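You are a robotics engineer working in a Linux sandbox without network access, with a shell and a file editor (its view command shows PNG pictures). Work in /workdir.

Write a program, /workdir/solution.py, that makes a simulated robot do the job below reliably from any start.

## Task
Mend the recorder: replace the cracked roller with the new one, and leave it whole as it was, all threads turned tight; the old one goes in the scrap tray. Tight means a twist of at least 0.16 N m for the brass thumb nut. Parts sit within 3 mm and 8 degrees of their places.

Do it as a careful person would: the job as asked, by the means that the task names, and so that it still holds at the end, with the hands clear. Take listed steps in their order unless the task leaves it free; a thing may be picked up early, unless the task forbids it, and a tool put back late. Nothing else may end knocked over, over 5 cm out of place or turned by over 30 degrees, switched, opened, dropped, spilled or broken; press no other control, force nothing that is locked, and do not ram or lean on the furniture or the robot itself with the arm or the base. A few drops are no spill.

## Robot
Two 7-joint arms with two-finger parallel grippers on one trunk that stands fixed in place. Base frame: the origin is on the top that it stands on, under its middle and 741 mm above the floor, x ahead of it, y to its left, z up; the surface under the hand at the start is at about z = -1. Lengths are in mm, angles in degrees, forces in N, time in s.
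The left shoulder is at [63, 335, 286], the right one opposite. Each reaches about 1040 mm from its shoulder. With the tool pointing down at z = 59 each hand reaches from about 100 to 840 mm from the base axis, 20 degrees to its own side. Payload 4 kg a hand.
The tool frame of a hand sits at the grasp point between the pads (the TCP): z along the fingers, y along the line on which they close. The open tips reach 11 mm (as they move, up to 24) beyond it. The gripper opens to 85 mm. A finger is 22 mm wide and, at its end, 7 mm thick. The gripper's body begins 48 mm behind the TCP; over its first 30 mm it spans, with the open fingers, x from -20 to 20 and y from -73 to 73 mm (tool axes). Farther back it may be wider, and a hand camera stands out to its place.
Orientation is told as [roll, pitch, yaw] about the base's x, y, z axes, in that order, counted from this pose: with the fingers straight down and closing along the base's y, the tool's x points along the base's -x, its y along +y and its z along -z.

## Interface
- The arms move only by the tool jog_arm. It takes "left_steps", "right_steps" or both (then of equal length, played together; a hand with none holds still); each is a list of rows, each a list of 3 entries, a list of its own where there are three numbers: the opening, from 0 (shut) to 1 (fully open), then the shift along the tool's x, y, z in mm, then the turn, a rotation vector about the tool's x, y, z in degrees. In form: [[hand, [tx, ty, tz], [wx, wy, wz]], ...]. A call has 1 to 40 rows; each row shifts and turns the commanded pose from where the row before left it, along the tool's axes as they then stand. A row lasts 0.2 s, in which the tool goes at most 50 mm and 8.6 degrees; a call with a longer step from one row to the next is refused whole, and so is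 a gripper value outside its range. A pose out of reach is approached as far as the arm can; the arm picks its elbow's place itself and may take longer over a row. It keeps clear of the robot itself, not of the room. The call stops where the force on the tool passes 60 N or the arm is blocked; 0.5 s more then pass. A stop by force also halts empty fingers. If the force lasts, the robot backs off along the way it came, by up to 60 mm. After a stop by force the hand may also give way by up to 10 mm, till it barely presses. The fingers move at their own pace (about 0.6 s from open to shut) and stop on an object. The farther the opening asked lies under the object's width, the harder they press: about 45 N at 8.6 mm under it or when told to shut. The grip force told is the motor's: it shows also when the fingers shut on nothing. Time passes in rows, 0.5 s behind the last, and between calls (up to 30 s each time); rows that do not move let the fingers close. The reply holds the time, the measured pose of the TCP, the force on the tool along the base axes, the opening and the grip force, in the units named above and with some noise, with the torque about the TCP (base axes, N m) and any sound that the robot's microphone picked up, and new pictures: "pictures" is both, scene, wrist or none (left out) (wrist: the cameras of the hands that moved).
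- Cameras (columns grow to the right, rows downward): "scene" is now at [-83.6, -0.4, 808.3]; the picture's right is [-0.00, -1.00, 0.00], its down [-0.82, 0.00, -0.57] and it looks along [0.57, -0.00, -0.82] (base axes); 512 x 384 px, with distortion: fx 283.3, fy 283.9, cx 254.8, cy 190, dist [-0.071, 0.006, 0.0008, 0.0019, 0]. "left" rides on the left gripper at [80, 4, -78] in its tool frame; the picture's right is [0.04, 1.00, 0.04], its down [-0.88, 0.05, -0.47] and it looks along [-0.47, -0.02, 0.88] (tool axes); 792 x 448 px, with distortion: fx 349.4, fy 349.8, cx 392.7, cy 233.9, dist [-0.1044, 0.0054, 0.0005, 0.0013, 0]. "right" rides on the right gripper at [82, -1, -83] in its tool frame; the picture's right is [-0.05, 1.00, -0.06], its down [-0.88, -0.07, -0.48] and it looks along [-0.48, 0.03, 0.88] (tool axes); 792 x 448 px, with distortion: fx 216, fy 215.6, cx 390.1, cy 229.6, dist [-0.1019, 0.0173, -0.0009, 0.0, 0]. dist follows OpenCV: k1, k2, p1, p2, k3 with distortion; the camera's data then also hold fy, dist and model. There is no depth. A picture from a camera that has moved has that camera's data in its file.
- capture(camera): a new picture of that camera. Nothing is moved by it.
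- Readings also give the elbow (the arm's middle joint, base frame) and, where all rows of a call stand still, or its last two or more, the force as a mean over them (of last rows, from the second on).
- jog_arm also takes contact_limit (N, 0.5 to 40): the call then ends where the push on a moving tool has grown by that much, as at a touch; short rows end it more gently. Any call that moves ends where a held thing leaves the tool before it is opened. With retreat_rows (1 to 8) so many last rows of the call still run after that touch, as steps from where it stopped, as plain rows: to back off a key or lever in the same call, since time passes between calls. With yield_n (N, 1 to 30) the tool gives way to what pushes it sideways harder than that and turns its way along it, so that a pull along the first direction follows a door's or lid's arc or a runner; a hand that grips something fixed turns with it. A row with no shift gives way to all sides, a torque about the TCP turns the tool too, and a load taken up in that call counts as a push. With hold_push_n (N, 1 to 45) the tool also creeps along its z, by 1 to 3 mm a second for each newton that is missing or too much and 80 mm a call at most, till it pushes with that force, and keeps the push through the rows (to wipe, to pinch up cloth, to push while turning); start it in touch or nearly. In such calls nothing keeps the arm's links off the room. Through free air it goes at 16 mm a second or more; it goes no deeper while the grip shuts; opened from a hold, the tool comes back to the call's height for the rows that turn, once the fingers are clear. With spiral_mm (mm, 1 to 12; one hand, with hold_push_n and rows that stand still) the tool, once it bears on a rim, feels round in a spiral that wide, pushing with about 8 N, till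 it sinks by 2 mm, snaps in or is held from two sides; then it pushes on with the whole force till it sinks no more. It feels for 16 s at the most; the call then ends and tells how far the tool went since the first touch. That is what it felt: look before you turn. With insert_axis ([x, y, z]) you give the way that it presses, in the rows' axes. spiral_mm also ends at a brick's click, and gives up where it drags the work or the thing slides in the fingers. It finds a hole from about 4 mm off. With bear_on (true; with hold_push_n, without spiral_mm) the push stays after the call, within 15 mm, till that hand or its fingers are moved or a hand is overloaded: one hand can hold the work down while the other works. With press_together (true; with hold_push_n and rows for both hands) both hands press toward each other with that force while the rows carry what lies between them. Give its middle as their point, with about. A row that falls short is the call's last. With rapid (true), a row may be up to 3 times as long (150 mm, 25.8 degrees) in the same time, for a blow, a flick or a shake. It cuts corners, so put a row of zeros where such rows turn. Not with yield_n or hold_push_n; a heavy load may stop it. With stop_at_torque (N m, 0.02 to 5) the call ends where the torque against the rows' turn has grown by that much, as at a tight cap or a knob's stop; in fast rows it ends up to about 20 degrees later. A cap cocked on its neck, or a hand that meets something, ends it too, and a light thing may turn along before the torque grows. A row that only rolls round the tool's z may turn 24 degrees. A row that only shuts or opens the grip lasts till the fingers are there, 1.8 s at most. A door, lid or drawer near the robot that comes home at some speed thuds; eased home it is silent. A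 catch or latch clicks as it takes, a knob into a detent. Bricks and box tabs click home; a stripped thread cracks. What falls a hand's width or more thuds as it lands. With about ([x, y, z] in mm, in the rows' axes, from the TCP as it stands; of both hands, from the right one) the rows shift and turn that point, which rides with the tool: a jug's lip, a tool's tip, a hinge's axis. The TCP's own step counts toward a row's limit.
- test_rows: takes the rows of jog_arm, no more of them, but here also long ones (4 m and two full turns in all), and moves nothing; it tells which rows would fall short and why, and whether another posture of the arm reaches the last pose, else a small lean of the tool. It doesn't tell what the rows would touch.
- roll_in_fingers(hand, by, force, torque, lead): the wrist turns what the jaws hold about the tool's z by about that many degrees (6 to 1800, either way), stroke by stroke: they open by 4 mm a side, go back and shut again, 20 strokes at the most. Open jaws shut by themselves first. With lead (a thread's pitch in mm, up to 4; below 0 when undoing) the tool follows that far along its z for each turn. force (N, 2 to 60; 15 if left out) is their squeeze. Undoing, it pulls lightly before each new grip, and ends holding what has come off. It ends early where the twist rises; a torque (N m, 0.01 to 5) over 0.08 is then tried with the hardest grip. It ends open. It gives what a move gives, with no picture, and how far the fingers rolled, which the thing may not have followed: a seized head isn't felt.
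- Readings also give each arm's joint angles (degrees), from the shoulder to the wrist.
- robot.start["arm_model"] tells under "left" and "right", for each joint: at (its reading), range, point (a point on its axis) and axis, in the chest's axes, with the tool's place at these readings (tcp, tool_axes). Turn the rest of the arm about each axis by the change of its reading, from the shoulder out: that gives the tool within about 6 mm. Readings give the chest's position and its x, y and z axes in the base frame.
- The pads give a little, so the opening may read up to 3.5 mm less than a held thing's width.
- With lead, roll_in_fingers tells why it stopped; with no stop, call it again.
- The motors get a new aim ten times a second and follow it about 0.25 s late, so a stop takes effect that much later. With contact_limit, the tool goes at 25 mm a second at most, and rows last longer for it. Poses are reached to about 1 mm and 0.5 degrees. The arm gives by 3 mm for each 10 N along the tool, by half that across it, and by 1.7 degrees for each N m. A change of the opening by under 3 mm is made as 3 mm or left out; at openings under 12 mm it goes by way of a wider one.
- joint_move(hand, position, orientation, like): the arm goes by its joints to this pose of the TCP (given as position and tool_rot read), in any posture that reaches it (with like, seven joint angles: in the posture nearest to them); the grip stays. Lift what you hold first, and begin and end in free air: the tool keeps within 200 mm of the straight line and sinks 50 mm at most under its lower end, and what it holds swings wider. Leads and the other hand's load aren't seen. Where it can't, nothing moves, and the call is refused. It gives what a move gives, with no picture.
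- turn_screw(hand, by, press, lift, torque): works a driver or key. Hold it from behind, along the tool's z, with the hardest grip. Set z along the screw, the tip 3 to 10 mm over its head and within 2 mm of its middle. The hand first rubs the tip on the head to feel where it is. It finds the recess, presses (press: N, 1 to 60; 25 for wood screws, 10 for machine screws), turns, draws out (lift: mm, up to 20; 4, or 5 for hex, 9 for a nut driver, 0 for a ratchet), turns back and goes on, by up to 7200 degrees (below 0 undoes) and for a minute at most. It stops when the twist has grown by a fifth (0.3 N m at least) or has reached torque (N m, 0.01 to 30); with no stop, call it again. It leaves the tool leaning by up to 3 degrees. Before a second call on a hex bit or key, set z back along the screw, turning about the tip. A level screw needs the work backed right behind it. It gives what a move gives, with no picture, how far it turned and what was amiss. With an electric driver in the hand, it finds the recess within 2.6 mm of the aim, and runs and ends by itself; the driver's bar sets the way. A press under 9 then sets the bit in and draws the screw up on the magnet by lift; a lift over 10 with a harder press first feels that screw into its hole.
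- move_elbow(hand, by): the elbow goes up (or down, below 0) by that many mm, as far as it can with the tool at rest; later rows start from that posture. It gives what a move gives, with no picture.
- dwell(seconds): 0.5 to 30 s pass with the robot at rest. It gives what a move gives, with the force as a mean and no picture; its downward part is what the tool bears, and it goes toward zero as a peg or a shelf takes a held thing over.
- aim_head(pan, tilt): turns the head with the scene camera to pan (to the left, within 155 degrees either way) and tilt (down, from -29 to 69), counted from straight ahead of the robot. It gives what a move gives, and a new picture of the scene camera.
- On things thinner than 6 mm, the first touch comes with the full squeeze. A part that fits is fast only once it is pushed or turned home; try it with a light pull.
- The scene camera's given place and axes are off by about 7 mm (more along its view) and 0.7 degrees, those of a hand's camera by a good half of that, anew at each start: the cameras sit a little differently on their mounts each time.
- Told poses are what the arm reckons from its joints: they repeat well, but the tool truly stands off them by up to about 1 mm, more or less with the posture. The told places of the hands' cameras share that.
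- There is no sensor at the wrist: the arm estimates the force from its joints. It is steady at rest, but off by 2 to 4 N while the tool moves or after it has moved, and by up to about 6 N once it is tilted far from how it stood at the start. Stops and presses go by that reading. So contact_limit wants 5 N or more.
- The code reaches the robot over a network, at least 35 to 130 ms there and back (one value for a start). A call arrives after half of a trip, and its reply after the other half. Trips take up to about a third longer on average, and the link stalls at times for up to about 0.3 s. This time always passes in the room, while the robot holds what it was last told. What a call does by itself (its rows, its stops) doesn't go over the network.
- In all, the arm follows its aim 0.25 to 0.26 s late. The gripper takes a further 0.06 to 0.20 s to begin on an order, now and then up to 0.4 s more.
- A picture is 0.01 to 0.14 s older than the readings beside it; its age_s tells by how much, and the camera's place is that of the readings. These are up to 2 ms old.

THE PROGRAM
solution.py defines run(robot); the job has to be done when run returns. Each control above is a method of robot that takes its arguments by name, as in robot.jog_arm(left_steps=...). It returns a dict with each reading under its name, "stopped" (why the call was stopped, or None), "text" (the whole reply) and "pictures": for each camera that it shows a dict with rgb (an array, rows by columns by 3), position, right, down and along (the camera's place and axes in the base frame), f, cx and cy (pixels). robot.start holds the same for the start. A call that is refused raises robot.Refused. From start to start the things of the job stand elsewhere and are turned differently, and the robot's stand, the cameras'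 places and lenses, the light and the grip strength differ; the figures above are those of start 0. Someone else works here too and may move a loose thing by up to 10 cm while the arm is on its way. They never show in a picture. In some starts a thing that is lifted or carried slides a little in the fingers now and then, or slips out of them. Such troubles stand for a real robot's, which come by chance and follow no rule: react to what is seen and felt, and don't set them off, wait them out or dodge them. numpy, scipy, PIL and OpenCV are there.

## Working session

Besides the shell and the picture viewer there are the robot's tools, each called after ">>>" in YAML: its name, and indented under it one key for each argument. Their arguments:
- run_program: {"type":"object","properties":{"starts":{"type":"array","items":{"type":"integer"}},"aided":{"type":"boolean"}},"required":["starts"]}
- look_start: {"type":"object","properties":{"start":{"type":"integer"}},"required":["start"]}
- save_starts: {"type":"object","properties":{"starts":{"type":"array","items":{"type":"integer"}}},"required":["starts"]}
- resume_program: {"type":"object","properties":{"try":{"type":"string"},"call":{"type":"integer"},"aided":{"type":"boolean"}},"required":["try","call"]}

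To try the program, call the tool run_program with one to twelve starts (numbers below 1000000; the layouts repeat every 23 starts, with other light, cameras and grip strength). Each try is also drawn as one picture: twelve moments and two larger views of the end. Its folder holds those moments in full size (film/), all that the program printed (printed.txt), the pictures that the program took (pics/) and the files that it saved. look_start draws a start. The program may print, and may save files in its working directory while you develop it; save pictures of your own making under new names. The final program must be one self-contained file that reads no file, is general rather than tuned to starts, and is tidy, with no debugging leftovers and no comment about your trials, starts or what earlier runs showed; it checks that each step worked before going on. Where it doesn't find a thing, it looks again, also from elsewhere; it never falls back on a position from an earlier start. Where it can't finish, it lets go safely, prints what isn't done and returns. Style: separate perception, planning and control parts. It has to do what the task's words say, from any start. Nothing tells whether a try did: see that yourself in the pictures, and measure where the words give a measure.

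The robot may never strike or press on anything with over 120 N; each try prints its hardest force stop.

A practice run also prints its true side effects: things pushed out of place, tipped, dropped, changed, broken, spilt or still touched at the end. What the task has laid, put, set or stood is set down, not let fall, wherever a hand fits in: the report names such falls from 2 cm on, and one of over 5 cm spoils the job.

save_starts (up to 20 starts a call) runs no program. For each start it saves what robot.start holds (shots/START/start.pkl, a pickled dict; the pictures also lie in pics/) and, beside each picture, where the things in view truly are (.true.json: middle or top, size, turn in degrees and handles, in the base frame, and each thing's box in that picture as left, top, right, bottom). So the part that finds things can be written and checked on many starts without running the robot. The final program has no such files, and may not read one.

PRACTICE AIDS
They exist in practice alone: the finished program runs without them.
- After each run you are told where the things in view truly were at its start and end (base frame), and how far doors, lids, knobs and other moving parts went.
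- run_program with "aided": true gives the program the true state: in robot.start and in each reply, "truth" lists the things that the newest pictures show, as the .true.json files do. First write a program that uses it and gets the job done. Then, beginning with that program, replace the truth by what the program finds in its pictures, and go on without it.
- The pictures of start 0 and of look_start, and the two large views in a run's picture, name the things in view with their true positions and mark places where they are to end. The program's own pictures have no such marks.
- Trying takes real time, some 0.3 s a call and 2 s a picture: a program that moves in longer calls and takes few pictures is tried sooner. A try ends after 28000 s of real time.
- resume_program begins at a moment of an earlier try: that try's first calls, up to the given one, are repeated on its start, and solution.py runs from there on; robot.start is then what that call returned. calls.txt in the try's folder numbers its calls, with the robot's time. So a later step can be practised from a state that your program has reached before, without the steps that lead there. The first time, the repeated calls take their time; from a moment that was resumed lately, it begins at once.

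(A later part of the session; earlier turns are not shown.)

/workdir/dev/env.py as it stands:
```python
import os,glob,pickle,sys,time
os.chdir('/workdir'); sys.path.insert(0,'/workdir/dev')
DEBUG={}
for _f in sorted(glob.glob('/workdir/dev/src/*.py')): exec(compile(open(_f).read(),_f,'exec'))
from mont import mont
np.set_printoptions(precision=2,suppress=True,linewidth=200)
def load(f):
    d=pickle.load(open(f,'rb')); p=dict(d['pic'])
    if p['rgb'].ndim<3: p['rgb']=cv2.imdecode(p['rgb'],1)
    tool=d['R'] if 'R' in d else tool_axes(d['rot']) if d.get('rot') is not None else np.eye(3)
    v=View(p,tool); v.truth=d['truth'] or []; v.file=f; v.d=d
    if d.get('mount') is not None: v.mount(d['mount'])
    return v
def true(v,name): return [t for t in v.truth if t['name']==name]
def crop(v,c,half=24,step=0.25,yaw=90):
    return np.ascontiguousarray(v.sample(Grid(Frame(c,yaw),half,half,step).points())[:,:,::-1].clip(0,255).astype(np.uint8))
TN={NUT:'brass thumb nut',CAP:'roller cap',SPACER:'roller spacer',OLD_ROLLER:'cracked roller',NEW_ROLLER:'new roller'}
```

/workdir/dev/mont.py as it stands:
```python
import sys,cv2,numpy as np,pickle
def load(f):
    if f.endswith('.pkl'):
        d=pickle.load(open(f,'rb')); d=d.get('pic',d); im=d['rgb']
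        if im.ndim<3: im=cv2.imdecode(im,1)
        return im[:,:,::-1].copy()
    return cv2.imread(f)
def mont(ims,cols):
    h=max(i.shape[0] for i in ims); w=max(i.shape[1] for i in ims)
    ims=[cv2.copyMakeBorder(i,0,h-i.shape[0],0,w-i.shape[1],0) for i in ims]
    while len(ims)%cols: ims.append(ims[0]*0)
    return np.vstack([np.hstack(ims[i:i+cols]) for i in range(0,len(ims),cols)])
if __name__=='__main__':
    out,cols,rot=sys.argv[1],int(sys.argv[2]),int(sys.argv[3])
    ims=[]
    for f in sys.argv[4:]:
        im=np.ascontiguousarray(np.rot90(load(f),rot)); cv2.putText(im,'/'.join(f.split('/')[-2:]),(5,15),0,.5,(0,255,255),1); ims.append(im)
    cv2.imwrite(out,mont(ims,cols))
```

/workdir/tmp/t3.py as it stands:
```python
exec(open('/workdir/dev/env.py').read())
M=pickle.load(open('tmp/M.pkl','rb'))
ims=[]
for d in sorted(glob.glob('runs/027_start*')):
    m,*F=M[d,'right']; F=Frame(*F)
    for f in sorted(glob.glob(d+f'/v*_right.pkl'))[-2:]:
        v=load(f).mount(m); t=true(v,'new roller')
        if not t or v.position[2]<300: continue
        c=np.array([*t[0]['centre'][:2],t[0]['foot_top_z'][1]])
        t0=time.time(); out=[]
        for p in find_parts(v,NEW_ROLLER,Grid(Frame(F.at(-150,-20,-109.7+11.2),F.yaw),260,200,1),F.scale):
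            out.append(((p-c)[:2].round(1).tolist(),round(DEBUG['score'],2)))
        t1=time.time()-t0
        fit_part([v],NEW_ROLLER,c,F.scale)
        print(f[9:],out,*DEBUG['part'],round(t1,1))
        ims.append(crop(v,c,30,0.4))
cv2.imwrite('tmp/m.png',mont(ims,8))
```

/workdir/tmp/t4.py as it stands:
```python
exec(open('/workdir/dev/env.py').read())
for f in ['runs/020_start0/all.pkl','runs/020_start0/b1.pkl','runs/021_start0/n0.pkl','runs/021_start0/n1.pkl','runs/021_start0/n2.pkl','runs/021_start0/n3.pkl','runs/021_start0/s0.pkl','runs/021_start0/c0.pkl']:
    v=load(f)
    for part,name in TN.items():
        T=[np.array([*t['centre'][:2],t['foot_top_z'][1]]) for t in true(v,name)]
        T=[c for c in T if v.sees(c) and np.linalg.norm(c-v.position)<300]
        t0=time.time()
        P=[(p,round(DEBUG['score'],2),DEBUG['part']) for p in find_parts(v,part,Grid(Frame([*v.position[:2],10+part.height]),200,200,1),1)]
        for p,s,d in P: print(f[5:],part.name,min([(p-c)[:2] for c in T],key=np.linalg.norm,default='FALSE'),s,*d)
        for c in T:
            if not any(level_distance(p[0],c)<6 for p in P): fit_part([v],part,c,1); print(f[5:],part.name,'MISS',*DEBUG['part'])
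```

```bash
        size = 2 * (np.array([part.radius, part.radius + part.stretch]) + 14) / self.mat.step
        bare = cv2.morphologyEx(self.bare.astype(np.uint8), cv2.MORPH_CLOSE, np.ones((3, 3)))
        points = self.mat.points()[(cv2.erode(bare, np.ones(size.astype(int))) > 0) & (self.mat.v > -110)]
        ends = [points + side * part.stretch * heading(self.recorder.yaw) for side in (-1, 0, 1)]
        points = points[np.min([self.gaps(end, part) for end in ends], 0) > part.radius + (8 if part is COVER else 24)]
        for point in sorted(points, key=lambda p: level_distance(p, self.recorder.origin)):
            place = self.standing(part, point)
            poses = [grasp_at(place.origin)] if grasp_at else []
            poses += [self.grasp(part, place.origin, place.yaw + turn) for turn in ([0] if part is COVER else [0, 90])]
            if (all(self.can_work(arm, point) for arm in arms)
                    and all(self.room(pose, self.opening(part), part) > 8 for pose in poses)):
                return place


'''
open('dev/src/c_planning.py','w').write(s)
E
cat > dev/src/d_control.py <<'E'
# ======================================================================================================================
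# Control
# ======================================================================================================================

class Trouble(Exception):
    """A step that could not be done."""


class Lost(Exception):
    """The part is no longer in the fingers."""


class Hand:
    """Moves and senses with one arm."""

    def __init__(self, robot, side, readings):
        self.robot, self.side, self.readings = robot, side, readings
        self.opening = min(self.width, FULL_OPENING)
        self.mount, self.bias, self.tare, self.strain = np.zeros(6), np.zeros(3), np.zeros(3), np.zeros(3)
        self.held_width = None
        camera = self.axes.T @ (self.look().position - self.position)
        self.arm = Arm(robot.start["arm_model"][side], np.array(readings["chest position"], float), camera)
        self.rest = Pose(np.array([430.0, 450.0 * self.arm.sign, 380.0]), (0, 0, 180))

    def reading(self, name):
        return np.array(self.readings[f"{self.side}_{name}"], float)

    position = property(lambda self: self.reading("position") - self.bias)
    attitude = property(lambda self: self.reading("tool_rot"))
    pose = property(lambda self: Pose(self.position, self.attitude))
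    axes = property(lambda self: tool_axes(self.attitude))
    force = property(lambda self: self.reading("wrist_force") - self.tare)
    width = property(lambda self: float(self.reading("grip_width")))

    def note(self, reply):
        self.readings.update(reply)
        if self.held_width and self.width < self.held_width - 3:
            self.held_width = None
            raise Lost
        return reply

    def look(self):
        return View(self.robot.capture(camera=self.side)["pictures"][self.side], self.axes, self.bias).mount(self.mount)

    def row(self, shift=(0, 0, 0), turn=(0, 0, 0)):
        return [float(self.opening / FULL_OPENING), [float(x) for x in shift], [float(x) for x in turn]]

    def jog(self, rows, **options):
        for first in range(0, len(rows), 40):
            reply = self.note(self.robot.jog_arm(**{f"{self.side}_steps": rows[first:first + 40]}, **options))
            if reply["stopped"]:
                break
        return reply

    def turn_to(self, position, attitude):
        """The change of attitude toward a pose, the way round that keeps the last joint in its range."""
        turn = np.subtract(attitude, self.attitude)
        turn[2] = (self.arm.twist(position, attitude[2]) + self.arm.easy_yaw(position)
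                   - self.arm.twist(self.position, self.attitude[2]) - self.arm.easy_yaw(self.position))
        return turn

    def move(self, position, attitude, step=40.0):
        """Goes straight through free air to a pose."""
        start, turn, shift = self.attitude, self.turn_to(position, attitude), position - self.position
        count = int(max(np.linalg.norm(shift) / step, np.linalg.norm(turn) / 8)) + 1
        axes = [tool_axes(start + turn * k / count) for k in range(count + 1)]
        rows = [self.row(a.T @ shift / count, Rotation.from_matrix(a.T @ b).as_rotvec(degrees=True))
                for a, b in zip(axes, axes[1:])]
        reply = self.jog(rows + [self.row()])
        if np.linalg.norm(self.position - position) > 10:
            raise Trouble(f"the {self.side} hand fell short of its goal ({reply['stopped'] or 'out of reach'})")

    def settle(self, position, attitude):
        """Goes to a pose as exactly as the arm can."""
        for _ in range(4):
            if np.linalg.norm((self.position - position) * [1, 1, 0.5]) < 0.3 and max(abs(wrap(self.attitude - attitude))) < 0.4:
                break
            self.move(position, attitude)

    def repose(self, position, attitude, elbow_out=False):
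        """Goes to a pose by the joints, which also sets the elbow."""
        self.note(self.robot.joint_move(hand=self.side, position=[float(x) for x in position],
                                        orientation=[float(x) for x in wrap(np.array(attitude))],
                                        like=self.arm.posture(position, attitude[2], elbow_out)))

    def set_elbow(self, z):
        self.note(self.robot.move_elbow(hand=self.side, by=float(z - self.reading("elbow")[2])))

    def withdraw(self):
        if np.linalg.norm(self.position - self.rest.position) > 20:
            self.rise_to(min(self.rest.position[2], self.position[2] + 140))
            self.repose(*self.rest)

    def shift(self, vector, step=40.0, **options):
        count = int(np.linalg.norm(vector) / step) + 1
        return self.jog([self.row(self.axes.T @ vector / count)] * count, **options)

    def roll(self, angle, step=23.5, **options):
        """Turns about the tool's z; a positive angle does a thread up."""
        count = int(abs(angle) / step) + 1
        return self.jog([self.row(turn=(0, 0, angle / count))] * count, **options)

    def rise_to(self, z, step=40.0):
        if z > self.position[2] + 1:
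            self.shift((z - self.position[2]) * UP, step)

    def feel_to(self, z, step=1.5):
        """Goes up or down to z or till it meets something; tells whether it did. A touch has to be felt twice."""
        stop = np.inf
        while self.shift((z - self.position[2]) * UP, step, contact_limit=6)["stopped"]:
            if abs(self.position[2] - stop) < 0.5:
                return True
            stop, step = self.position[2], min(step, 1.5)
        return False

    def grip(self, opening):
        self.opening, self.held_width = float(np.clip(opening, 0, FULL_OPENING)), None
        self.jog([self.row()] * 2)

    def seize(self, width, squeeze=5.0):
        """Shuts on a thing of this width; tells whether it is there."""
        self.grip(width - squeeze)
        if abs(self.width - width) < 2.5:
            self.held_width = self.width
        return self.held_width is not None

    def zero_force(self):
        self.jog([self.row()] * 3)
        self.tare, self.strain = self.reading("wrist_force"), np.zeros(3)

    def bear(self, load, sound=None):
        """Presses down on something firm with this load, or pulls on it below 0, and keeps side forces off it.

        Tells whether it gave way first or made the sound."""
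        inward, start = heading(bearing(self.arm.shoulder - self.position)), self.position
        for _ in range(24):
            if self.force[2] / load > 1:
                break
            step = 0.25 * at_height(self.force, 0) - 2.5 * np.sign(load) * (UP - 0.25 * inward)
            self.strain += step
            reply = self.shift(step, 2.5)
            if abs(self.position[2] - start[2]) > 5 or f"heard: {sound}" in reply["text"]:
                return True
        return False

    def ease(self):
        """Takes the load off again."""
        self.shift(-self.strain, 8)
        self.strain = np.zeros(3)


E
cat > dev/src/e_job.py <<'E'
# ======================================================================================================================
# The job
# ======================================================================================================================

class Repair:
    """The steps of the repair, each with its check."""

    # Yaw from the recorder's, height, and slopes ahead and aside of the views that set up a hand's camera.
    COVER_VIEWS = [(70, 150, 0.25, -0.3), (20, 150, 0.25, 0.4), (20, 145, 0.25, -0.4), (65, 145, 0.7, 0.0),
                   (110, 145, 0.6, 0.0), (160, 145, 0.25, 0.4), (160, 150, 0.25, -0.4), (110, 145, 0.25, 0.3)]
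    SURVEY = [(-240, -50), (-160, 80), (0, 90), (240, -40), (160, 80), (-380, -50), (380, -40), (0, -190)]

    def __init__(self, robot):
        self.robot = robot
        readings = dict(robot.start)
        self.hands = [Hand(robot, side, readings) for side in ("left", "right")]
        self.bench = None
        self.deck_views = {}

    # Getting about

    def other(self, hand):
        return self.hands[hand is self.hands[0]]

    def nearer_hand(self, point):
        return max(self.hands, key=lambda hand: hand.arm.spare_reach(point))

    def able_hands(self, *points):
        return [hand for hand in self.hands if all(self.bench.can_work(hand.arm, point) for point in points)]

    def travel(self, hand, pose):
        """Takes the hand to a pose: straight if that way is clear, else over the top of everything."""
        self.other(hand).withdraw()
        shift, turn = pose.position - hand.position, hand.turn_to(*pose)
        way = [Pose(hand.position + k * shift, hand.attitude + k * turn) for k in np.linspace(0, 1, 25)]
        if hand.held_width or min(self.bench.room(stage, hand.opening) for stage in way) < 10:
            hand.rise_to(self.bench.safe_z)
            hand.move(*pose.raised(max(self.bench.safe_z - pose.position[2], 0)))
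        if np.linalg.norm(pose.position - hand.position) > 2 or max(abs(hand.turn_to(*pose))) > 2:
            hand.move(*pose)

    # Finding things

    def spot_recorder(self):
        area = Grid(Frame([550, 0, 90]), 550, 300, 4)
        recorder = find_recorder(View(self.robot.capture(camera="scene")["pictures"]["scene"]), area)
        for pan, tilt in ((0, 45), (25, 50), (-25, 50)):
            recorder = recorder or find_recorder(View(self.robot.aim_head(pan=pan, tilt=tilt)["pictures"]["scene"]), area)
        if recorder is None:
            raise Trouble("the recorder is not to be seen")
        return recorder

    def get_bearings(self):
        """Finds the recorder, feels its height, sets up both hand cameras on its cover and maps the mat."""
        for hand in self.hands:
            hand.withdraw()
        self.bench = bench = Bench(self.spot_recorder())
        left, right = self.hands
        for turn, height in ((105, 220), (75, 200), (120, 240)):
            self.travel(left, left.arm.viewpoint(bench.recorder.origin, bench.recorder.yaw + turn, height))
            first_view = left.look()
            if cover := find_cover(first_view, bench.recorder, 55, 9):
                break
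        else:
            raise Trouble("the head cover is not to be seen")
        bench.recorder = cover
        left.grip(0)
        self.travel(left, Pose(cover.origin + 50 * UP, (0, 0, cover.yaw + 90)))
        if not left.feel_to(cover.origin[2], 1.0):
            raise Trouble("the head cover is not to be felt")
        bench.recorder = Frame(at_height(cover.origin, left.position[2] - tip_length(0)), cover.yaw, cover.scale)
        left.rise_to(bench.safe_z)

        left.mount, recorder, count = calibrate([first_view, *self.view_cover(left)], bench.recorder, [20, 20, 0.05, 5, 0.1])
        if count < 4:
            raise Trouble("the views of the head cover do not agree")
        self.bench = Bench(recorder)
        self.deck_views[left] = self.view_deck(left), recorder
        DEV.frame('recorder', recorder, left.mount, count)  #DEV
        self.survey(recorder.at(240, -40, MAT_W))
        right.mount, seen, count = calibrate(self.view_cover(right), recorder, [0.7, 0.7, 0.05, 0.3, 0.002])
        right.bias = seen.origin - recorder.origin
        DEV.frame('right', seen, right.mount, count)  #DEV
        self.deck_views[right] = self.deck_views[left]
        self.survey(recorder.at(-240, -50, MAT_W))

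    def view_cover(self, hand):
        views, recorder = [], self.bench.recorder
        hand.grip(FULL_OPENING)
        for turn, *place in self.COVER_VIEWS:
            pose = hand.arm.viewpoint(recorder.origin, recorder.yaw + turn, *place)
            if hand.arm.reaches(pose):
                self.travel(hand, pose)
                views.append(hand.look())
        return views

    def view_deck(self, hand):
        recorder = self.bench.recorder
        self.travel(hand, hand.arm.viewpoint(recorder.at(0, 15, DECK_W), recorder.yaw + 100, 185))
        return hand.look()

    def check_recorder(self, hand):
        """Measures anew where the recorder stands; gives the last view of its deck."""
        for _ in range(5):
            view = self.view_deck(hand)
            guess = self.bench.recorder
            found = follow_recorder(view, guess, *self.deck_views[hand])
            self.bench.recorder = found or Frame(at_height((rough := self.spot_recorder()).origin, guess.origin[2]),
                                                 rough.yaw, guess.scale)
            DEV.frame('follow ' + hand.side, self.bench.recorder, found and found.origin - guess.origin)  #DEV
            if found and level_distance(found.origin, guess.origin) < 2:
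                return view
        raise Trouble("the recorder cannot be placed again")

    def survey(self, point, hand=None):
        """Looks at the mat around a point, and notes its bare places, the tray and the block."""
        bench, point = self.bench, at_height(point, self.bench.mat_z)
        hand = hand or self.nearer_hand(point)
        hand.rise_to(bench.safe_z)
        self.travel(hand, hand.arm.overview(point, 290))
        view = hand.look()
        bench.map_mat(view)
        area = Grid(Frame(point + 15 * UP), 170, 170, 2)
        bench.tray = find_slab(view, area, TRAY_HALF, TRAY_COLOUR, 1) or bench.tray
        area = Grid(Frame(point + BLOCK_HEIGHT * UP), 130, 130, 1.5)
        bench.block = bench.block or find_slab(view, area, BLOCK_HALF, WOOD_COLOUR, bench.scale)
        DEV.slabs(bench)  #DEV
        return view

    def surveys(self, near=None):
        """Views of ever more of the table, the first of them around a point."""
        if near is not None:
            yield self.survey(near), near
        for u, v in self.SURVEY:
            point = self.bench.recorder.at(u, v)
            yield self.survey(point), point

    def detect(self, view, part, near, radius):
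        """The frame of a loose part within a radius of a guess of its top, or None."""
        bench = self.bench
        if part is COVER:
            return find_cover(view, Frame(near, bench.loose[COVER].yaw, bench.scale), radius, 45)
        others = [bench.place(other).origin for other in {*bench.fitted, *bench.loose} - {part}]
        for top in find_parts(view, part, Grid(Frame(near), radius, radius, 1), bench.scale):
            if (all(np.linalg.norm(view.project(top) - view.project(other)) > 8 for other in others)
                    and (top[2] > bench.mat_z + 50 or bench.in_sight(view.position, top))):
                return Frame(top, bench.recorder.yaw, bench.scale)

    def search(self, part):
        bench = self.bench
        for view, point in self.surveys(bench.loose[part].origin if part in bench.loose else None):
            if found := self.detect(view, part, bench.standing(part, point).origin, 170):
                bench.loose[part] = found
                return
        raise Trouble(f"the {part.name} is nowhere to be seen")

    # Handling parts

    def take_loose(self, hand, part):
        """Looks closely at a loose part and picks it up; tells whether it has it."""
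        bench, guess = self.bench, self.bench.loose[part]
        grasp = bench.best_grasp(hand.arm, part)
        if grasp is None:
            raise Trouble(f"there is no room for the fingers at the {part.name}")
        hand.grip(bench.opening(part))
        poses = [hand.arm.viewpoint(guess.origin, grasp.attitude[2], height) for height in (135, 170, 205, 240)]
        poses = [pose for pose in poses if bench.room(pose, hand.opening) > 10 and bench.can_work(hand.arm, pose.position)]
        self.travel(hand, [*poses, grasp.raised(100)][0])
        views = [hand.look()]
        found = self.detect(views[0], part, guess.origin, 40)
        if found is None:
            DEV.say('not at its place', part)  #DEV
            self.search(part)
            return False
        bench.loose[part] = found
        if level_distance(found.origin, guess.origin) > 6:
            DEV.say('moved', part)  #DEV
            return False
        self.travel(hand, bench.grasp(part, found.origin, grasp.attitude[2]).raised(part.depth + 26))
        views.append(hand.look())
        if part is COVER:
            again = self.detect(views[1], part, found.origin, 10)
            top = found.origin if again and level_distance(again.origin, found.origin) < 2 else None
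        else:
            top = fit_part(views, part, found.origin, bench.scale)
        DEV.found(part, found, top, bench)  #DEV
        if top is None:
            return False
        bench.loose[part] = Frame(top, found.yaw, bench.scale)
        if abs(top[2] - bench.standing(part, top).origin[2]) < 1.8:
            bench.loose[part] = bench.standing(part, top, found.yaw)
        grasp = bench.best_grasp(hand.arm, part)
        return grasp is not None and self.pick(hand, part, grasp)

    def pick(self, hand, part, grasp):
        """Comes down over a part and shuts on it; tells whether it has it."""
        hand.grip(self.bench.opening(part))
        above = grasp.raised(part.depth + 6)
        self.travel(hand, above.raised(12))
        hand.settle(*above)
        blocked = hand.feel_to(grasp.position[2], 3) and hand.position[2] > grasp.position[2] + 2.5
        if not blocked:
            hand.settle(*grasp)
        if blocked or not hand.seize(2 * part.radius * self.bench.scale):
            DEV.say('pick failed', part, blocked, hand.width)  #DEV
            self.let_go(hand, part)
            return False
        self.sink = hand.position[2] - self.bench.place(part).origin[2]
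        DEV.held('picked', hand, part)  #DEV
        return True

    def let_go(self, hand, part):
        hand.grip(self.bench.opening(part))
        hand.shift((part.depth + 14) * UP, 8)

    def lift_off(self, hand, part):
        """Draws the held part off its post."""
        top = self.bench.recorder.at(0, 0, part.post + part.height + 4)[2]
        if hand.feel_to(top + self.sink, 4):
            raise Trouble(f"the {part.name} does not come off")
        self.bench.fitted.discard(part)

    def set_down(self, hand, part, place, grasp=None):
        """Stands the held part at a place, by touch."""
        yaw = place.yaw if part is COVER else hand.arm.easy_yaw(place.origin)
        grasp = grasp or Pose(place.origin + self.sink * UP, (0, 0, yaw))
        self.travel(hand, grasp.raised(25))
        DEV.held('over the mat', hand, part)  #DEV
        hand.settle(*grasp.raised(25))
        if not hand.feel_to(grasp.position[2] + 4, 5):
            hand.feel_to(grasp.position[2] - 15)
        DEV.say('set down', part, hand.position - grasp.position)  #DEV
        self.bench.loose[part] = place
        self.let_go(hand, part)

    def park(self, hand, part, also_for=None):
        arms = [each.arm for each in (hand, also_for) if each]
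        place = self.bench.free_place(part, arms)
        if place is None:
            raise Trouble(f"there is no free place for the {part.name}")
        self.set_down(hand, part, place)

    def fetch(self, part, goal):
        """Gets a loose part squarely into a hand that reaches the goal, and gives that hand."""
        bench = self.bench
        if part not in bench.loose:
            self.search(part)
        for _ in range(10):
            spot = bench.loose[part].origin
            hands = self.able_hands(spot, goal) or self.able_hands(spot)
            if not hands:
                raise Trouble(f"the {part.name} is out of reach")
            hand = max(hands, key=lambda each: each.arm.spare_reach(spot))
            if self.take_loose(hand, part):
                square = abs(hand.position[2] - bench.grasp(part, bench.standing(part, spot).origin, 0).position[2]) < 1.5
                if square and hand in self.able_hands(goal):
                    return hand
                self.park(hand, part, None if hand in self.able_hands(goal) else self.other(hand))
        raise Trouble(f"the {part.name} cannot be picked up")

    # Taking apart

    def stroke(self, hand, nut, sense, rise, squeeze):
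        """Takes a new hold on a nut that stands so far above its seat, with the wrist wound up for a long turn."""
        position = self.bench.seat_grasp(nut).raised(rise).position
        attitude = (0, 0, hand.arm.easy_yaw(position) + sense * STROKE / 2)
        hand.grip(self.bench.opening(nut))
        hand.roll(-hand.turn_to(position, attitude)[2])
        hand.move(position, attitude)
        if not hand.seize(2 * nut.radius * self.bench.scale, squeeze):
            raise Lost

    def unscrew(self, nut):
        hand = self.hands[0]
        if not self.pick(hand, nut, self.bench.seat_grasp(nut)):
            raise Trouble(f"the {nut.name} is not on its stud")
        for count in range(16):
            rise = min(count * STROKE / 360 * PITCH, THREAD)
            self.stroke(hand, nut, -1, rise, 5 if 0 < count < 9 else 10)
            hand.roll(-STROKE)
            DEV.nut(hand, nut, count)  #DEV
            if count >= 7:
                if not hand.feel_to(hand.position[2] + 14):
                    break
        else:
            raise Trouble(f"the {nut.name} does not come off")
        self.bench.fitted.discard(nut)
        self.park(hand, nut)

    def take_off(self, part, hand):
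        if not self.pick(hand, part, self.bench.seat_grasp(part)):
            raise Trouble(f"the {part.name} is not in its seat")
        self.lift_off(hand, part)

    def pull_cap(self):
        """Pulls the cap off with the arm slanted, for strength, while the other hand holds the recorder down."""
        bench, recorder = self.bench, self.bench.recorder
        hand = self.nearer_hand(recorder.at(CAP.seat[0] + 8, 0))
        holder, sign = self.other(hand), hand.arm.sign
        attitude = (0, SLANT, recorder.yaw + 90 - 90 * sign)

        def grasp_at(top):
            corner = tool_axes(attitude) @ [-11, 0, tip_length(2 * CAP.radius)]
            return Pose(top - 13 * UP - corner + 2 * sign * heading(recorder.yaw), attitude)

        grasp = grasp_at(bench.seat(CAP).origin)
        holder.withdraw()
        hand.grip(bench.opening(CAP))
        hand.rise_to(bench.safe_z + 60)
        hand.repose(*grasp.raised(130), elbow_out=True)
        hand.move(*grasp.raised(45))
        hand.set_elbow(500)
        hand.settle(*grasp.raised(35))
        DEV.snap(hand)  #DEV
        if hand.feel_to(grasp.position[2], 4):
            raise Trouble("something is in the way at the cap")
        hand.settle(*grasp)

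        lean = (25 * sign, 0, recorder.yaw + 90)
        lean = lean if tool_axes(lean)[:, 2] @ heading(recorder.yaw) * sign > 0 else (-lean[0], *lean[1:])
        hold = Pose(recorder.at(CAP.seat[0] - 32 * sign, 29, DECK_W) - tool_axes(lean)[:, 2] * tip_length(0), lean)
        holder.grip(0)
        holder.repose(hold.position + 130 * UP - 100 * sign * heading(recorder.yaw), lean)
        holder.move(*hold.raised(65))
        holder.move(*hold.raised(20), step=10)
        holder.zero_force()
        if not holder.feel_to(hold.position[2] - 8):
            raise Trouble("the deck is not to be felt")
        DEV.say('hold', CAP, holder.position - hold.position)  #DEV
        holder.bear(33)
        hand.zero_force()
        if not hand.seize(2 * CAP.radius * bench.scale, 12):
            raise Trouble("the cap is not in its seat")
        off = hand.bear(-52, "pop")
        DEV.say('pull', CAP, off, hand.side, hand.strain)  #DEV
        if not off:
            hand.ease()
        holder.ease()
        holder.rise_to(bench.safe_z)
        holder.shift(60 * UP - 100 * sign * heading(recorder.yaw))
        holder.withdraw()
        if not off:
            raise Trouble("the cap does not come off")
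        bench.fitted.discard(CAP)
        DEV.held('pulled', hand, CAP)  #DEV
        place = bench.free_place(CAP, [hand.arm], grasp_at)
        hand.rise_to(bench.safe_z + 20)
        hand.set_elbow(700)
        self.set_down(hand, CAP, place, grasp_at(place.origin).raised(3))
        hand.withdraw()

    def scrap_old_roller(self):
        bench = self.bench
        for _ in self.surveys() if bench.tray is None else ():
            if bench.tray:
                break
        hands = self.able_hands(bench.seat(OLD_ROLLER).origin, bench.tray.origin)
        hand = hands[-1] if hands else self.hands[0]
        self.take_off(OLD_ROLLER, hand)
        if not hands:
            self.park(hand, OLD_ROLLER, self.other(hand))
            hand = self.fetch(OLD_ROLLER, bench.tray.origin)
        self.survey(bench.tray.origin + 60 * heading(hand.arm.easy_yaw(bench.tray.origin)), hand)
        place = bench.standing(OLD_ROLLER, bench.tray.origin)
        self.set_down(hand, OLD_ROLLER, Frame(place.origin + TRAY_FLOOR * UP, place.yaw, place.scale))

    # Putting together

    def put_on(self, part, rise=0.0):
        """Slides a loose part down its post till it is so far above its seat; gives the hand, which still holds it."""
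        bench = self.bench
        for _ in range(5):
            hand = self.fetch(part, bench.seat(part).origin)
            attitude = bench.seat_grasp(part).attitude
            if part in NUTS:
                attitude = (0, 0, hand.arm.easy_yaw(bench.seat(part).origin) + STROKE / 2)
            home = Pose(bench.seat(part).origin + (self.sink + rise) * UP, attitude)
            above = home.raised((part.post + part.height - part.seat[2]) * bench.scale + 4 - rise)
            self.travel(hand, above.raised(6))
            hand.settle(*above)
            DEV.held('over the post', hand, part)  #DEV
            touched = hand.feel_to(home.position[2] - 8)
            DEV.say('put on', part, touched, hand.position - home.position)  #DEV
            if hand.position[2] > home.position[2] + 2:
                hand.jog([hand.row()] * 5, hold_push_n=6, spiral_mm=3)
                touched = hand.feel_to(home.position[2] - 8)
                DEV.say('spiral', part, touched, hand.position - home.position)  #DEV
            if touched and abs(hand.position[2] - home.position[2]) < 2:
                return hand
            hand.rise_to(above.position[2], 4)
            self.park(hand, part)
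            self.check_recorder(hand)
        raise Trouble(f"the {part.name} does not go on")

    def fit(self, part):
        hand = self.put_on(part)
        self.let_go(hand, part)
        self.bench.fitted.add(part)
        del self.bench.loose[part]
        self.check_recorder(hand)
        DEV.seated(part, self.bench)  #DEV

    def press_cap(self):
        hand = self.put_on(CAP, 1.0)
        hand.seize(hand.width, 12)
        hand.zero_force()
        snapped = hand.bear(52, "snap")
        DEV.say('press', CAP, snapped, hand.force)  #DEV
        hand.ease()
        self.let_go(hand, CAP)
        self.bench.fitted.add(CAP)
        del self.bench.loose[CAP]
        self.check_recorder(self.hands[0])
        DEV.seated(CAP, self.bench)  #DEV

    def screw_on(self, nut):
        hand = self.put_on(nut, THREAD)
        hand.roll(STROKE, 12, hold_push_n=5)
        caught = hand.feel_to(hand.position[2] + 12)
        DEV.nut(hand, nut, caught)  #DEV
        if not caught:
            raise Trouble("the thread has not caught")
        self.bench.fitted.add(nut)
        del self.bench.loose[nut]
        for count in range(1, 8):
            self.stroke(hand, nut, 1, max(THREAD - count * STROKE / 360 * PITCH, 0), 3.5)
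            hand.roll(STROKE)
            DEV.nut(hand, nut, count)  #DEV
        for _ in range(4):
            self.stroke(hand, nut, 1, 0, 12)
            twists = []
            while len(twists) < STROKE / 4 and np.sum(twists[-4:]) < 4 * 0.28 and np.sum(twists[-24:]) < 24 * 0.2:
                hand.roll(4)
                twists.append(hand.reading("torque")[2])
            DEV.say('twists', nut, np.array(twists[-14:]), len(twists))  #DEV
            DEV.nut(hand, nut, 'end')  #DEV
            if len(twists) < STROKE / 4:
                break
        self.let_go(hand, nut)
        hand.withdraw()
        self.check_recorder(hand)
        DEV.seated(nut, self.bench)  #DEV

    def mend(self):
        left = self.hands[0]
        self.get_bearings()
        self.bench.loose[COVER] = spot = self.bench.free_place(COVER, [left.arm])
        self.bench.loose[COVER._replace(name="room for the cover")] = self.bench.loose.pop(COVER)
        for nut in NUTS:
            DEV.mark(self, nut.name)  #DEV
            self.unscrew(nut)
            left.withdraw()
            self.check_recorder(left)
        del self.bench.loose[COVER._replace(name="room for the cover")]
        self.take_off(COVER, left)
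        self.set_down(left, COVER, spot)
        self.check_recorder(left)
        DEV.seated(CAP, self.bench)  #DEV
        DEV.mark(self, 'pull cap')  #DEV
        self.pull_cap()
        self.check_recorder(left)
        self.take_off(SPACER, left)
        self.park(left, SPACER)
        self.check_recorder(left)
        DEV.mark(self, 'old')  #DEV
        self.scrap_old_roller()
        DEV.mark(self, 'new')  #DEV
        self.fit(NEW_ROLLER)
        self.fit(SPACER)
        self.press_cap()
        self.fit(COVER)
        for nut in NUTS:
            DEV.mark(self, nut.name)  #DEV
            self.screw_on(nut)
        for hand in self.hands:
            hand.withdraw()


STROKE, PITCH, THREAD, SLANT = 280.0, 1.0, 5.0, 42.0


def run(robot):
    robot = DEV.attach(robot)  #DEV
    repair = Repair(robot)
    DEV.repair = repair  #DEV
    try:
        repair.mend()
    except (Trouble, Lost, robot.Refused) as trouble:
        print("Not done:", repr(trouble))
        DEV.post_mortem()  #DEV
E
cat > dev/hook.py <<'E'


import pickle, time, traceback
DEBUG={}
class Spy:
    """development only: counts calls, keeps pictures with the truth"""
    def attach(s,robot,n0=0):
        np.set_printoptions(precision=2,suppress=True,linewidth=200)
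        s._r=robot; s.start=robot.start; s.Refused=robot.Refused; s.n=n0; s.truth=[]; s.t=0; s.log=open('trace.txt','w'); s.notes=open('notes.txt','w'); s.last=dict(robot.start); s.repair=None; s.seen={}
        return s
    def p(s,*a): print(s.n,round(s.t),*a,file=s.notes,flush=True)
    def true(s,part,near):
        name={'cover':'head cover','cap':'roller cap','spacer':'roller spacer','left nut':'brass thumb nut','right nut':'brass thumb nut'}.get(part.name,part.name)
        return min([t for t in s.truth or [] if t['name']==name],key=lambda t:np.linalg.norm(np.array(t['centre'])-near),default=None)
    def top(s,t): return np.array([*t['centre'][:2],t['foot_top_z'][1]])
    def say(s,what,part,*a): s.p(what,part.name,*a)
    def frame(s,what,F,*a):
        t=s.true(COVER,F.origin); r=[t for t in s.truth or [] if t['name']=='reel tape recorder']
        s.p(what,F.origin,round(F.yaw,2),round(F.scale,3),t and (s.top(t),t['yaw']),r and r[0]['centre'],*a)
    def slabs(s,b):
        t=[t for t in s.truth or [] if t['name']=='scrap tray']
        s.p('slabs',b.tray and (b.tray.origin[:2],b.tray.yaw),t and (t[0]['centre'],t[0]['yaw']),b.block and b.recorder.to_local(b.block.origin)[:2])
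    def found(s,part,found,top,b):
        t=s.true(part,found.origin); T=s.top(t) if t else found.origin
        s.p('found',part.name,'one',(found.origin-T)[:2],'two',top is not None and (top-T,round(top[2]-b.standing(part,top).origin[2],1)),t and t['tilt'],*(DEBUG['part'] if part is not COVER else ()))
    def snap(s,h):
        if s.truth: h.look()
    def held(s,what,h,part):
        s.snap(h); t=s.true(part,h.position)
        s.p(what,part.name,h.side[0],'w',h.width,t and (h.axes.T@(np.array(t['centre'])-h.position),t['tilt']))
    def nut(s,h,part,k):
        s.p('nut',k,'z',h.position[2].round(1),'F',h.force,'T',h.reading('torque')[2],'ez',h.reading('elbow')[2],'q',h.reading('joint angles')[[2,6]])
    def seated(s,part,b):
        t=s.true(part,b.seat(part).origin); s.p('seated',part.name,t and (s.top(t)-b.seat(part).origin,t['tilt']))
    def mark(s,rep,what):
        s.p('==',what)
        pickle.dump(s.freeze(rep),open(f'state{s.n:04d}.pkl','wb'))
    def freeze(s,rep):
        b=rep.bench; fr=lambda F:F and (F.origin.tolist(),F.yaw,F.scale)
        return dict(recorder=fr(b.recorder),fitted=[p.name for p in b.fitted],loose={p.name:fr(F) for p,F in b.loose.items()},tray=fr(b.tray),block=fr(b.block),bare=b.bare,mat=fr(b.mat.frame),hands=[(h.mount,h.bias) for h in rep.hands])
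    def post_mortem(s):
        s.p(traceback.format_exc()[-900:])
        for h in s.repair.hands: h.look()
        s.dwell(seconds=2); s.capture(camera='scene')
        if s.repair.bench: s.mark(s.repair,'end')
    def __getattr__(s,name):
        f=getattr(s._r,name)
        def call(**k):
            s.n+=1
            try: r=f(**k)
            except Exception as e:
                print(s.n,name,'REFUSED',e,file=s.log,flush=True); raise
            s.last.update(r); s.t=s.last['time_s']
            side=k.get('hand') or ('left' if 'left_steps' in k else 'right' if 'right_steps' in k else None)
            where='>'.join(x.name for x in traceback.extract_stack()[:-1] if x.name not in('run','<module>','jog','<lambda>','main','_run','mend','shift'))[-60:]
            if side:
                g=lambda n:r.get(side+'_'+n)
                extra=[l for l in r['text'].split('\n') if not l.startswith(('left_','right_','chest','head ','time')) and 'joints allow' not in l]
                extra=[e.replace('the force on the tool changed by as much as was asked','TOUCH').split('; the commanded')[0][:140] for e in extra]
                print(s.n,s.t,where,side[0],g('position'),g('tool_rot'),'F',g('wrist_force'),'T',g('torque')[2],'w',g('grip_width'),g('grasp_force'),'q',[round(x) for x in g('joint angles')],'ez',round(g('elbow')[2]),extra or '',file=s.log,flush=True)
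                for e in extra:
                    if 'TOUCH' not in e: s.p('  !',where,e)
            else: print(s.n,s.t,where,name,k,file=s.log,flush=True)
            for c,p in (r.get('pictures') or {}).items():
                p=dict(p); p['rgb']=cv2.imencode('.png',np.asarray(p['rgb']))[1]
                h=s.repair and {h.side:h for h in s.repair.hands}.get(c)
                pickle.dump({'pic':p,'truth':r.get('truth'),'p':s.last.get(c+'_position'),'rot':s.last.get(c+'_tool_rot'),'w':s.last.get(c+'_grip_width'),'where':where,'mount':h and h.mount,'bias':h and h.bias,
                             'state':s.repair and s.repair.bench and {k:v for k,v in s.freeze(s.repair).items() if k!='bare'}},open(f'v{s.n:04d}_{c}.pkl','wb'))
                s.truth=r.get('truth')
            return r
        return call
DEV=Spy()
E
cat > dev/build.py <<'E'
import glob,sys,re
s=''.join(open(f).read() for f in sorted(glob.glob('/workdir/dev/src/*.py')))
if len(sys.argv)>1 and sys.argv[1]=='final': s=''.join(l for l in s.splitlines(True) if not l.rstrip().endswith('#DEV'))
else: s+=open('/workdir/dev/hook.py').read()
open('/workdir/solution.py','w').write(s); compile(s,'solution.py','exec'); print(len(s.splitlines()),'lines')
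E
python dev/build.py; df -h /workdir | tail -1; du -sh runs; python -m pyflakes solution.py 2>&1 | head
cat > tmp/t6.py <<'E'
exec(open('/workdir/dev/env.py').read())
d=pickle.load(open('shots/0/start.pkl','rb'))
arms=[Arm(d['arm_model'][s],np.array(d['chest position']),np.array([80,0,-80.])) for s in('left','right')]
b=Bench(Frame([579,-16,119.7],97,1))
for a,t in ((arms[0],b.recorder.at(240,-40,MAT_W)),(arms[1],b.recorder.at(-160,80,MAT_W)),(arms[1],np.array([720,160,10.]))):
    p=a.overview(t,290); R=tool_axes(p.attitude); print(p,'cam',p.position+R@a.camera,'axis',R@[-.47,0,.88],t, a.spare_reach(*p), p.position-309*R[:,2])
b.bare[:]=(abs(b.mat.u)<310)&(abs(b.mat.v+20)<140)
t0=time.time(); b.loose[COVER._replace(name='x')]=F=b.free_place(COVER,[arms[0]]); print(b.recorder.to_local(F.origin),time.time()-t0)
for p in (*NUTS,SPACER,CAP):
    b.fitted.discard(p); b.loose[p]=F=b.free_place(p,[arms[0]]); print(b.recorder.to_local(F.origin),time.time()-t0,b.best_grasp(arms[0],p),time.time()-t0)
for sign in(1,-1):
    att=(0,42,97+90-90*sign); print(tool_axes(att)@[-11,0,24], tool_axes(att)[:,2], tool_axes((25*sign,0,187))[:,2])
E
python tmp/t6.py
```

```text
1288 lines
/dev/vda        252G  2.2G   80G   3% /
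636M	runs
python3.13: No module named pyflakesTraceback (most recent call last):
  File "/workdir/tmp/t6.py", line 1, in <module>
    exec(open('/workdir/dev/env.py').read())
    ~~~~^^^^^^^^^^^^^^^^^^^^^^^^^^^^^^^^^^^^
  File "<string>", line 17, in <module>
NameError: name 'NUT' is not defined. Did you mean: 'NUTS'?
```

```bash
cd /workdir && sed -i "s/^TN={NUT/TN={LEFT_NUT/; s/v=View(p,tool);/v=View(p,tool,0 if d.get('bias') is None else d['bias']);/" dev/env.py && python tmp/t6.py && python tmp/t3.py | cut -c1-70 && python tmp/t4.py | grep -E "FALSE|MISS" | cut -c1-60; wc -l dev/src/*
```

```text
Pose(position=array([488.25, 223.06, 196.36]), attitude=(0, 20, np.float64(165.2932604179533))) cam [534.5  210.92 298.9 ] axis [-0.14  0.04 -0.99] [510.05 217.34  10.  ] 330.26948803937466 [386.03 249.89 486.72]
Pose(position=array([ 656.12, -170.84,  196.36]), attitude=(0, 20, np.float64(194.86811200955438))) cam [ 702.33 -158.57  298.9 ] axis [-0.14 -0.04 -0.99] [ 677.9  -165.06   10.  ] 175.8706561209334 [ 553.97 -197.96  486.72]
Pose(position=array([688.96, 136.89, 193.69]), attitude=(0, 25, np.float64(216.67207520572097))) cam [720. 160. 300.] axis [-0.04 -0.03 -1.  ] [720. 160.  10.] 46.19509823949272 [584.22  58.9  473.74]
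[224.   -0.  -70.3] 0.014524459838867188
[212.   76.  -97.7] 0.2896566390991211 Pose(position=array([628.6 , 203.68,  37.11]), attitude=(0, 0, 170)) 0.41971373558044434
[248.  -68.  -97.7] 0.7815892696380615 Pose(position=array([481.28, 221.86,  37.11]), attitude=(0, 0, 160)) 0.9092278480529785
[ 260.    72.  -102.2] 1.2322535514831543 Pose(position=array([618.78, 250.84,  36.38]), attitude=(0, 0, 170)) 1.3552439212799072
[ 248.  -116.   -99.6] 1.6515660285949707 Pose(position=array([433.64, 216.01,  36.83]), attitude=(0, 0, 160)) 1.7714793682098389
[  0.96  -7.83 -25.2 ] [ 0.08 -0.66 -0.74] [ 0.05 -0.42 -0.91]
[ -0.96   7.83 -25.2 ] [-0.08  0.66 -0.74] [-0.05  0.42 -0.91]
start1/v0055_right.pkl [([0.2, -1.9], 0.61)] [ 0.01 -0.03  0.17] [ 0.3
start1/v0057_right.pkl [([-0.8, -1.2], 0.56)] [ 0.04 -0.13 -0.08] [0.2
start12/v0069_right.pkl [([0.9, 0.9], 0.64)] [-0.2  -0.1   0.11] [-0.0
start14/v0066_right.pkl [([-1.8, -0.2], 0.51)] [-0.08  0.15  0.12] [-0
start14/v0068_right.pkl [([-0.4, 0.6], 0.56)] [-0.15  0.11  0.01] [ 0.
start16/v0071_right.pkl [([-1.8, -0.4], 0.53)] [-0.12 -0.08  0.1 ] [ 0
start16/v0073_right.pkl [([-0.9, -0.6], 0.55)] [ 0.13 -0.12 -0.02] [-0
start2/v0068_right.pkl [([-3.7, 0.4], 0.52)] [0.06 0.1  0.11] [-0.16 -
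start2/v0070_right.pkl [([-0.3, 0.2], 0.62)] [0.08 0.18 0.09] [ 0.29 -
start22/v0069_right.pkl [] [ 0.28 -0.13 -0.05] [-0.02 -0.07 -0.17] 0.0
start22/v0071_right.pkl [([0.3, -0.4], 0.5)] [ 0.25 -0.17 -0.19] [-0.0
start3/v0066_right.pkl [([-4.4, 0.0], 0.46)] [-0.14  0.19  0.29] [-0.1
start3/v0068_right.pkl [([-0.8, 0.5], 0.55)] [-0.12  0.23  0.31] [ 0.4
start4/v0067_right.pkl [([0.6, 0.3], 0.69)] [-0.03 -0.06 -0.05] [ 0.03
start4/v0069_right.pkl [([0.2, 0.2], 0.64)] [ 0.09 -0.03 -0.12] [ 0.67
start5/v0072_right.pkl [([0.2, 0.4], 0.64)] [0.07 0.19 0.02] [ 0.5  -0
start8/v0066_right.pkl [([0.3, 0.5], 0.58)] [0.13 0.17 0.13] [ 0.14 -0
start8/v0068_right.pkl [] [0.49 0.08 0.12] [-1.01 -0.31 -1.14] 0.08 0.
start9/v0067_right.pkl [([-0.0, 0.6], 0.67)] [0.04 0.12 0.2 ] [-0.42 -
start9/v0069_right.pkl [([-0.3, 0.3], 0.73)] [0.07 0.15 0.21] [ 0.35 -
020_start0/b1.pkl left nut MISS [-0.2  -0.21 -1.18] [-0.37  
020_start0/b1.pkl cap FALSE 0.74 [ 0.09 -0.48  0.22] [0.01 0
020_start0/b1.pkl cap FALSE 0.71 [ 0.06 -0.41  0.22] [0.11 0
020_start0/b1.pkl cap FALSE 0.69 [-0.39  0.12  0.22] [ 0.38 
020_start0/b1.pkl cap FALSE 0.58 [ 0.1  -0.45  0.24] [0.02 0
020_start0/b1.pkl cap FALSE 0.53 [ 0.24 -0.29  0.11] [-0.13 
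021_start0/c0.pkl left nut MISS [-0.98 -0.56 -2.22] [0.05 0.
  109 dev/src/a_head.py
  270 dev/src/b_perception.py
  196 dev/src/c_planning.py
  151 dev/src/d_control.py
  490 dev/src/e_job.py
 1216 total
```

>>> run_program:
  starts: [0,1,16]
  aided: true

```text
start 0: the program ran to its end; ended at 908 s after 593 calls; force stops 0; side effects: none; picture: runs/028_start0/film.png
truly, at the start (base frame, mm): new roller middle [497.0, -197.0, 16.0], turned -45.0 degrees; head cover middle [579.0, -16.0, 100.0], turned 97.0 degrees; brass thumb nut middle [586.0, -68.0, 126.0], turned 97.0 degrees; brass thumb nut middle [573.0, 36.0, 126.0], turned 97.0 degrees; reel scrap top [483.0, -296.0, 14.0], turned 156.0 degrees; recorder leaflet middle [209.0, -10.0, 124.0], turned 92.0 degrees; reel tape recorder middle [522.0, -23.0, 70.0], turned 97.0 degrees; scrap tray middle [483.0, -296.0, 21.0], turned 156.0 degrees; tour t-shirt middle [275.0, -465.0, 34.0], its own corners (two of the hem, then the upper outer ends) [[255.0, -403.0, 0.0], [298.0, -457.0, 0.0], [255.0, -569.0, 0.0], [234.0, -485.0, 0.0]], the middle of its top edge [251.0, -478.0, 75.0], 17% lying open; recorder project board middle [535.0, 1.0, 11.0], turned 85.0 degrees
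truly, at the end (base frame, mm): head cover middle [579.0, -18.0, 100.0], turned 97.0 degrees; brass thumb nut middle [619.0, 214.0, 16.0], turned 59.0 degrees; brass thumb nut middle [639.0, 165.0, 16.0], turned 49.0 degrees; cracked roller middle [485.0, -295.0, 20.0], turned 12.0 degrees; reel scrap top [483.0, -296.0, 14.0], turned 156.0 degrees; recorder project board middle [534.0, 0.0, 11.0], turned 85.0 degrees; reel tape recorder middle [521.0, -24.0, 70.0], turned 97.0 degrees; red patch plug middle [501.0, 445.0, 6.0], turned -37.0 degrees; red patch plug middle [465.0, 448.0, 6.0], turned -176.0 degrees; orange patch plug middle [426.0, 452.0, 6.0], turned -14.0 degrees; tour t-shirt middle [275.0, -465.0, 34.0], its own corners (two of the hem, then the upper outer ends) [[255.0, -403.0, 0.0], [298.0, -457.0, 0.0], [255.0, -569.0, 0.0], [234.0, -485.0, 0.0]], the middle of its top edge [251.0, -478.0, 75.0], 17% lying open; orange patch plug middle [390.0, 455.0, 6.0], turned -172.0 degrees; scrap tray middle [483.0, -296.0, 21.0], turned 156.0 degrees; red patch lead middle [492.0, 556.0, 2.0]
Not done: Trouble('the left nut cannot be picked up')

start 1: the program ran to its end; ended at 864 s after 576 calls; force stops 0; side effects: reel cover on the floor; picture: runs/028_start1/film.png
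truly, at the start (base frame, mm): new roller middle [624.0, 73.0, 10.0], turned -53.0 degrees; head cover middle [550.0, 172.0, 95.0], turned 86.0 degrees; brass thumb nut middle [546.0, 120.0, 121.0], turned 86.0 degrees; brass thumb nut middle [554.0, 225.0, 121.0], turned 86.0 degrees; reel scrap top [527.0, -148.0, 9.0], turned -150.0 degrees; recorder leaflet middle [221.0, 318.0, 121.0], turned 89.0 degrees; reel tape recorder middle [492.0, 177.0, 64.0], turned 86.0 degrees; recorder project board middle [509.0, 168.0, 6.0], turned 86.0 degrees; scrap tray middle [527.0, -148.0, 16.0], turned -150.0 degrees; tour t-shirt middle [256.0, -301.0, 28.0], its own corners (two of the hem, then the upper outer ends) [[236.0, -239.0, -5.0], [279.0, -293.0, -5.0], [237.0, -406.0, -5.0], [215.0, -322.0, -6.0]], the middle of its top edge [233.0, -315.0, 70.0], 17% lying open
truly, at the end (base frame, mm): new roller middle [553.0, 188.0, 85.0], turned -18.0 degrees; roller spacer middle [553.0, 188.0, 95.0], turned 79.0 degrees; roller cap middle [553.0, 189.0, 104.0], turned 113.0 degrees; brass thumb nut middle [643.0, 338.0, 11.0], turned -30.0 degrees; brass thumb nut middle [616.0, -5.0, 11.0], turned -71.0 degrees; cracked roller middle [529.0, -150.0, 15.0], turned 14.0 degrees; reel scrap top [528.0, -149.0, 9.0], turned -150.0 degrees; recorder leaflet middle [221.0, 318.0, 121.0], turned 89.0 degrees; reel tape recorder middle [492.0, 176.0, 64.0], turned 85.0 degrees; recorder project board middle [509.0, 168.0, 6.0], turned 86.0 degrees; tour t-shirt middle [256.0, -301.0, 28.0], its own corners (two of the hem, then the upper outer ends) [[236.0, -239.0, -5.0], [279.0, -293.0, -5.0], [237.0, -406.0, -5.0], [215.0, -322.0, -6.0]], the middle of its top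 edge [233.0, -315.0, 70.0], 17% lying open; scrap tray middle [528.0, -149.0, 16.0], turned -150.0 degrees; orange patch plug middle [316.0, 592.0, 0.0], turned -175.0 degrees; red patch plug middle [475.0, 573.0, 0.0], turned -13.0 degrees
Not done: Trouble('the cover is nowhere to be seen')

start 16: the program ran to its end; ended at 998 s after 633 calls; force stops 0; side effects: none; picture: runs/028_start16/film.png
truly, at the start (base frame, mm): new roller middle [563.0, -330.0, 17.0], turned 103.0 degrees; head cover middle [540.0, -42.0, 104.0], turned 87.0 degrees; brass thumb nut middle [537.0, -98.0, 131.0], turned 87.0 degrees; brass thumb nut middle [542.0, 13.0, 131.0], turned 87.0 degrees; reel scrap top [443.0, -301.0, 12.0], turned 41.0 degrees; reel tape recorder middle [478.0, -39.0, 71.0], turned 87.0 degrees; scrap tray middle [443.0, -301.0, 19.0], turned 41.0 degrees; recorder project board middle [514.0, -53.0, 9.0], turned 93.0 degrees; tour t-shirt middle [318.0, -549.0, 31.0], its own corners (two of the hem, then the upper outer ends) [[291.0, -490.0, -2.0], [340.0, -538.0, -2.0], [312.0, -655.0, -2.0], [280.0, -575.0, -3.0]], the middle of its top edge [297.0, -565.0, 73.0], 17% lying open; recorder leaflet middle [182.0, 35.0, 122.0], turned 90.0 degrees
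truly, at the end (base frame, mm): head cover middle [534.0, -47.0, 104.0], turned 85.0 degrees; brass thumb nut middle [568.0, 212.0, 15.0], turned 55.0 degrees; brass thumb nut middle [516.0, 202.0, 15.0], turned 46.0 degrees; cracked roller middle [432.0, -311.0, 18.0], turned 55.0 degrees; reel scrap top [444.0, -302.0, 12.0], turned 41.0 degrees; red patch plug middle [412.0, 361.0, 3.0], turned 153.0 degrees; red patch plug middle [418.0, 392.0, 8.0], turned -2.0 degrees; orange patch plug middle [352.0, 353.0, 3.0], turned -143.0 degrees; reel tape recorder middle [472.0, -42.0, 71.0], turned 86.0 degrees; recorder project board middle [514.0, -53.0, 9.0], turned 93.0 degrees; orange patch plug middle [299.0, 348.0, 3.0], turned -165.0 degrees; red patch lead middle [435.0, 469.0, 0.0]; orange patch lead middle [325.0, 459.0, -1.0]; recorder leaflet middle [182.0, 35.0, 122.0], turned 90.0 degrees; tour t-shirt middle [318.0, -549.0, 31.0], its own corners (two of the hem, then the upper outer ends) [[291.0, -490.0, -2.0], [340.0, -538.0, -2.0], [312.0, -655.0, -2.0], [280.0, -575.0, -3.0]], the middle of its top edge [297.0, -565.0, 73.0], 17% lying open; scrap tray middle [444.0, -302.0, 19.0], turned 41.0 degrees
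Not done: Trouble('the left nut cannot be picked up')
```

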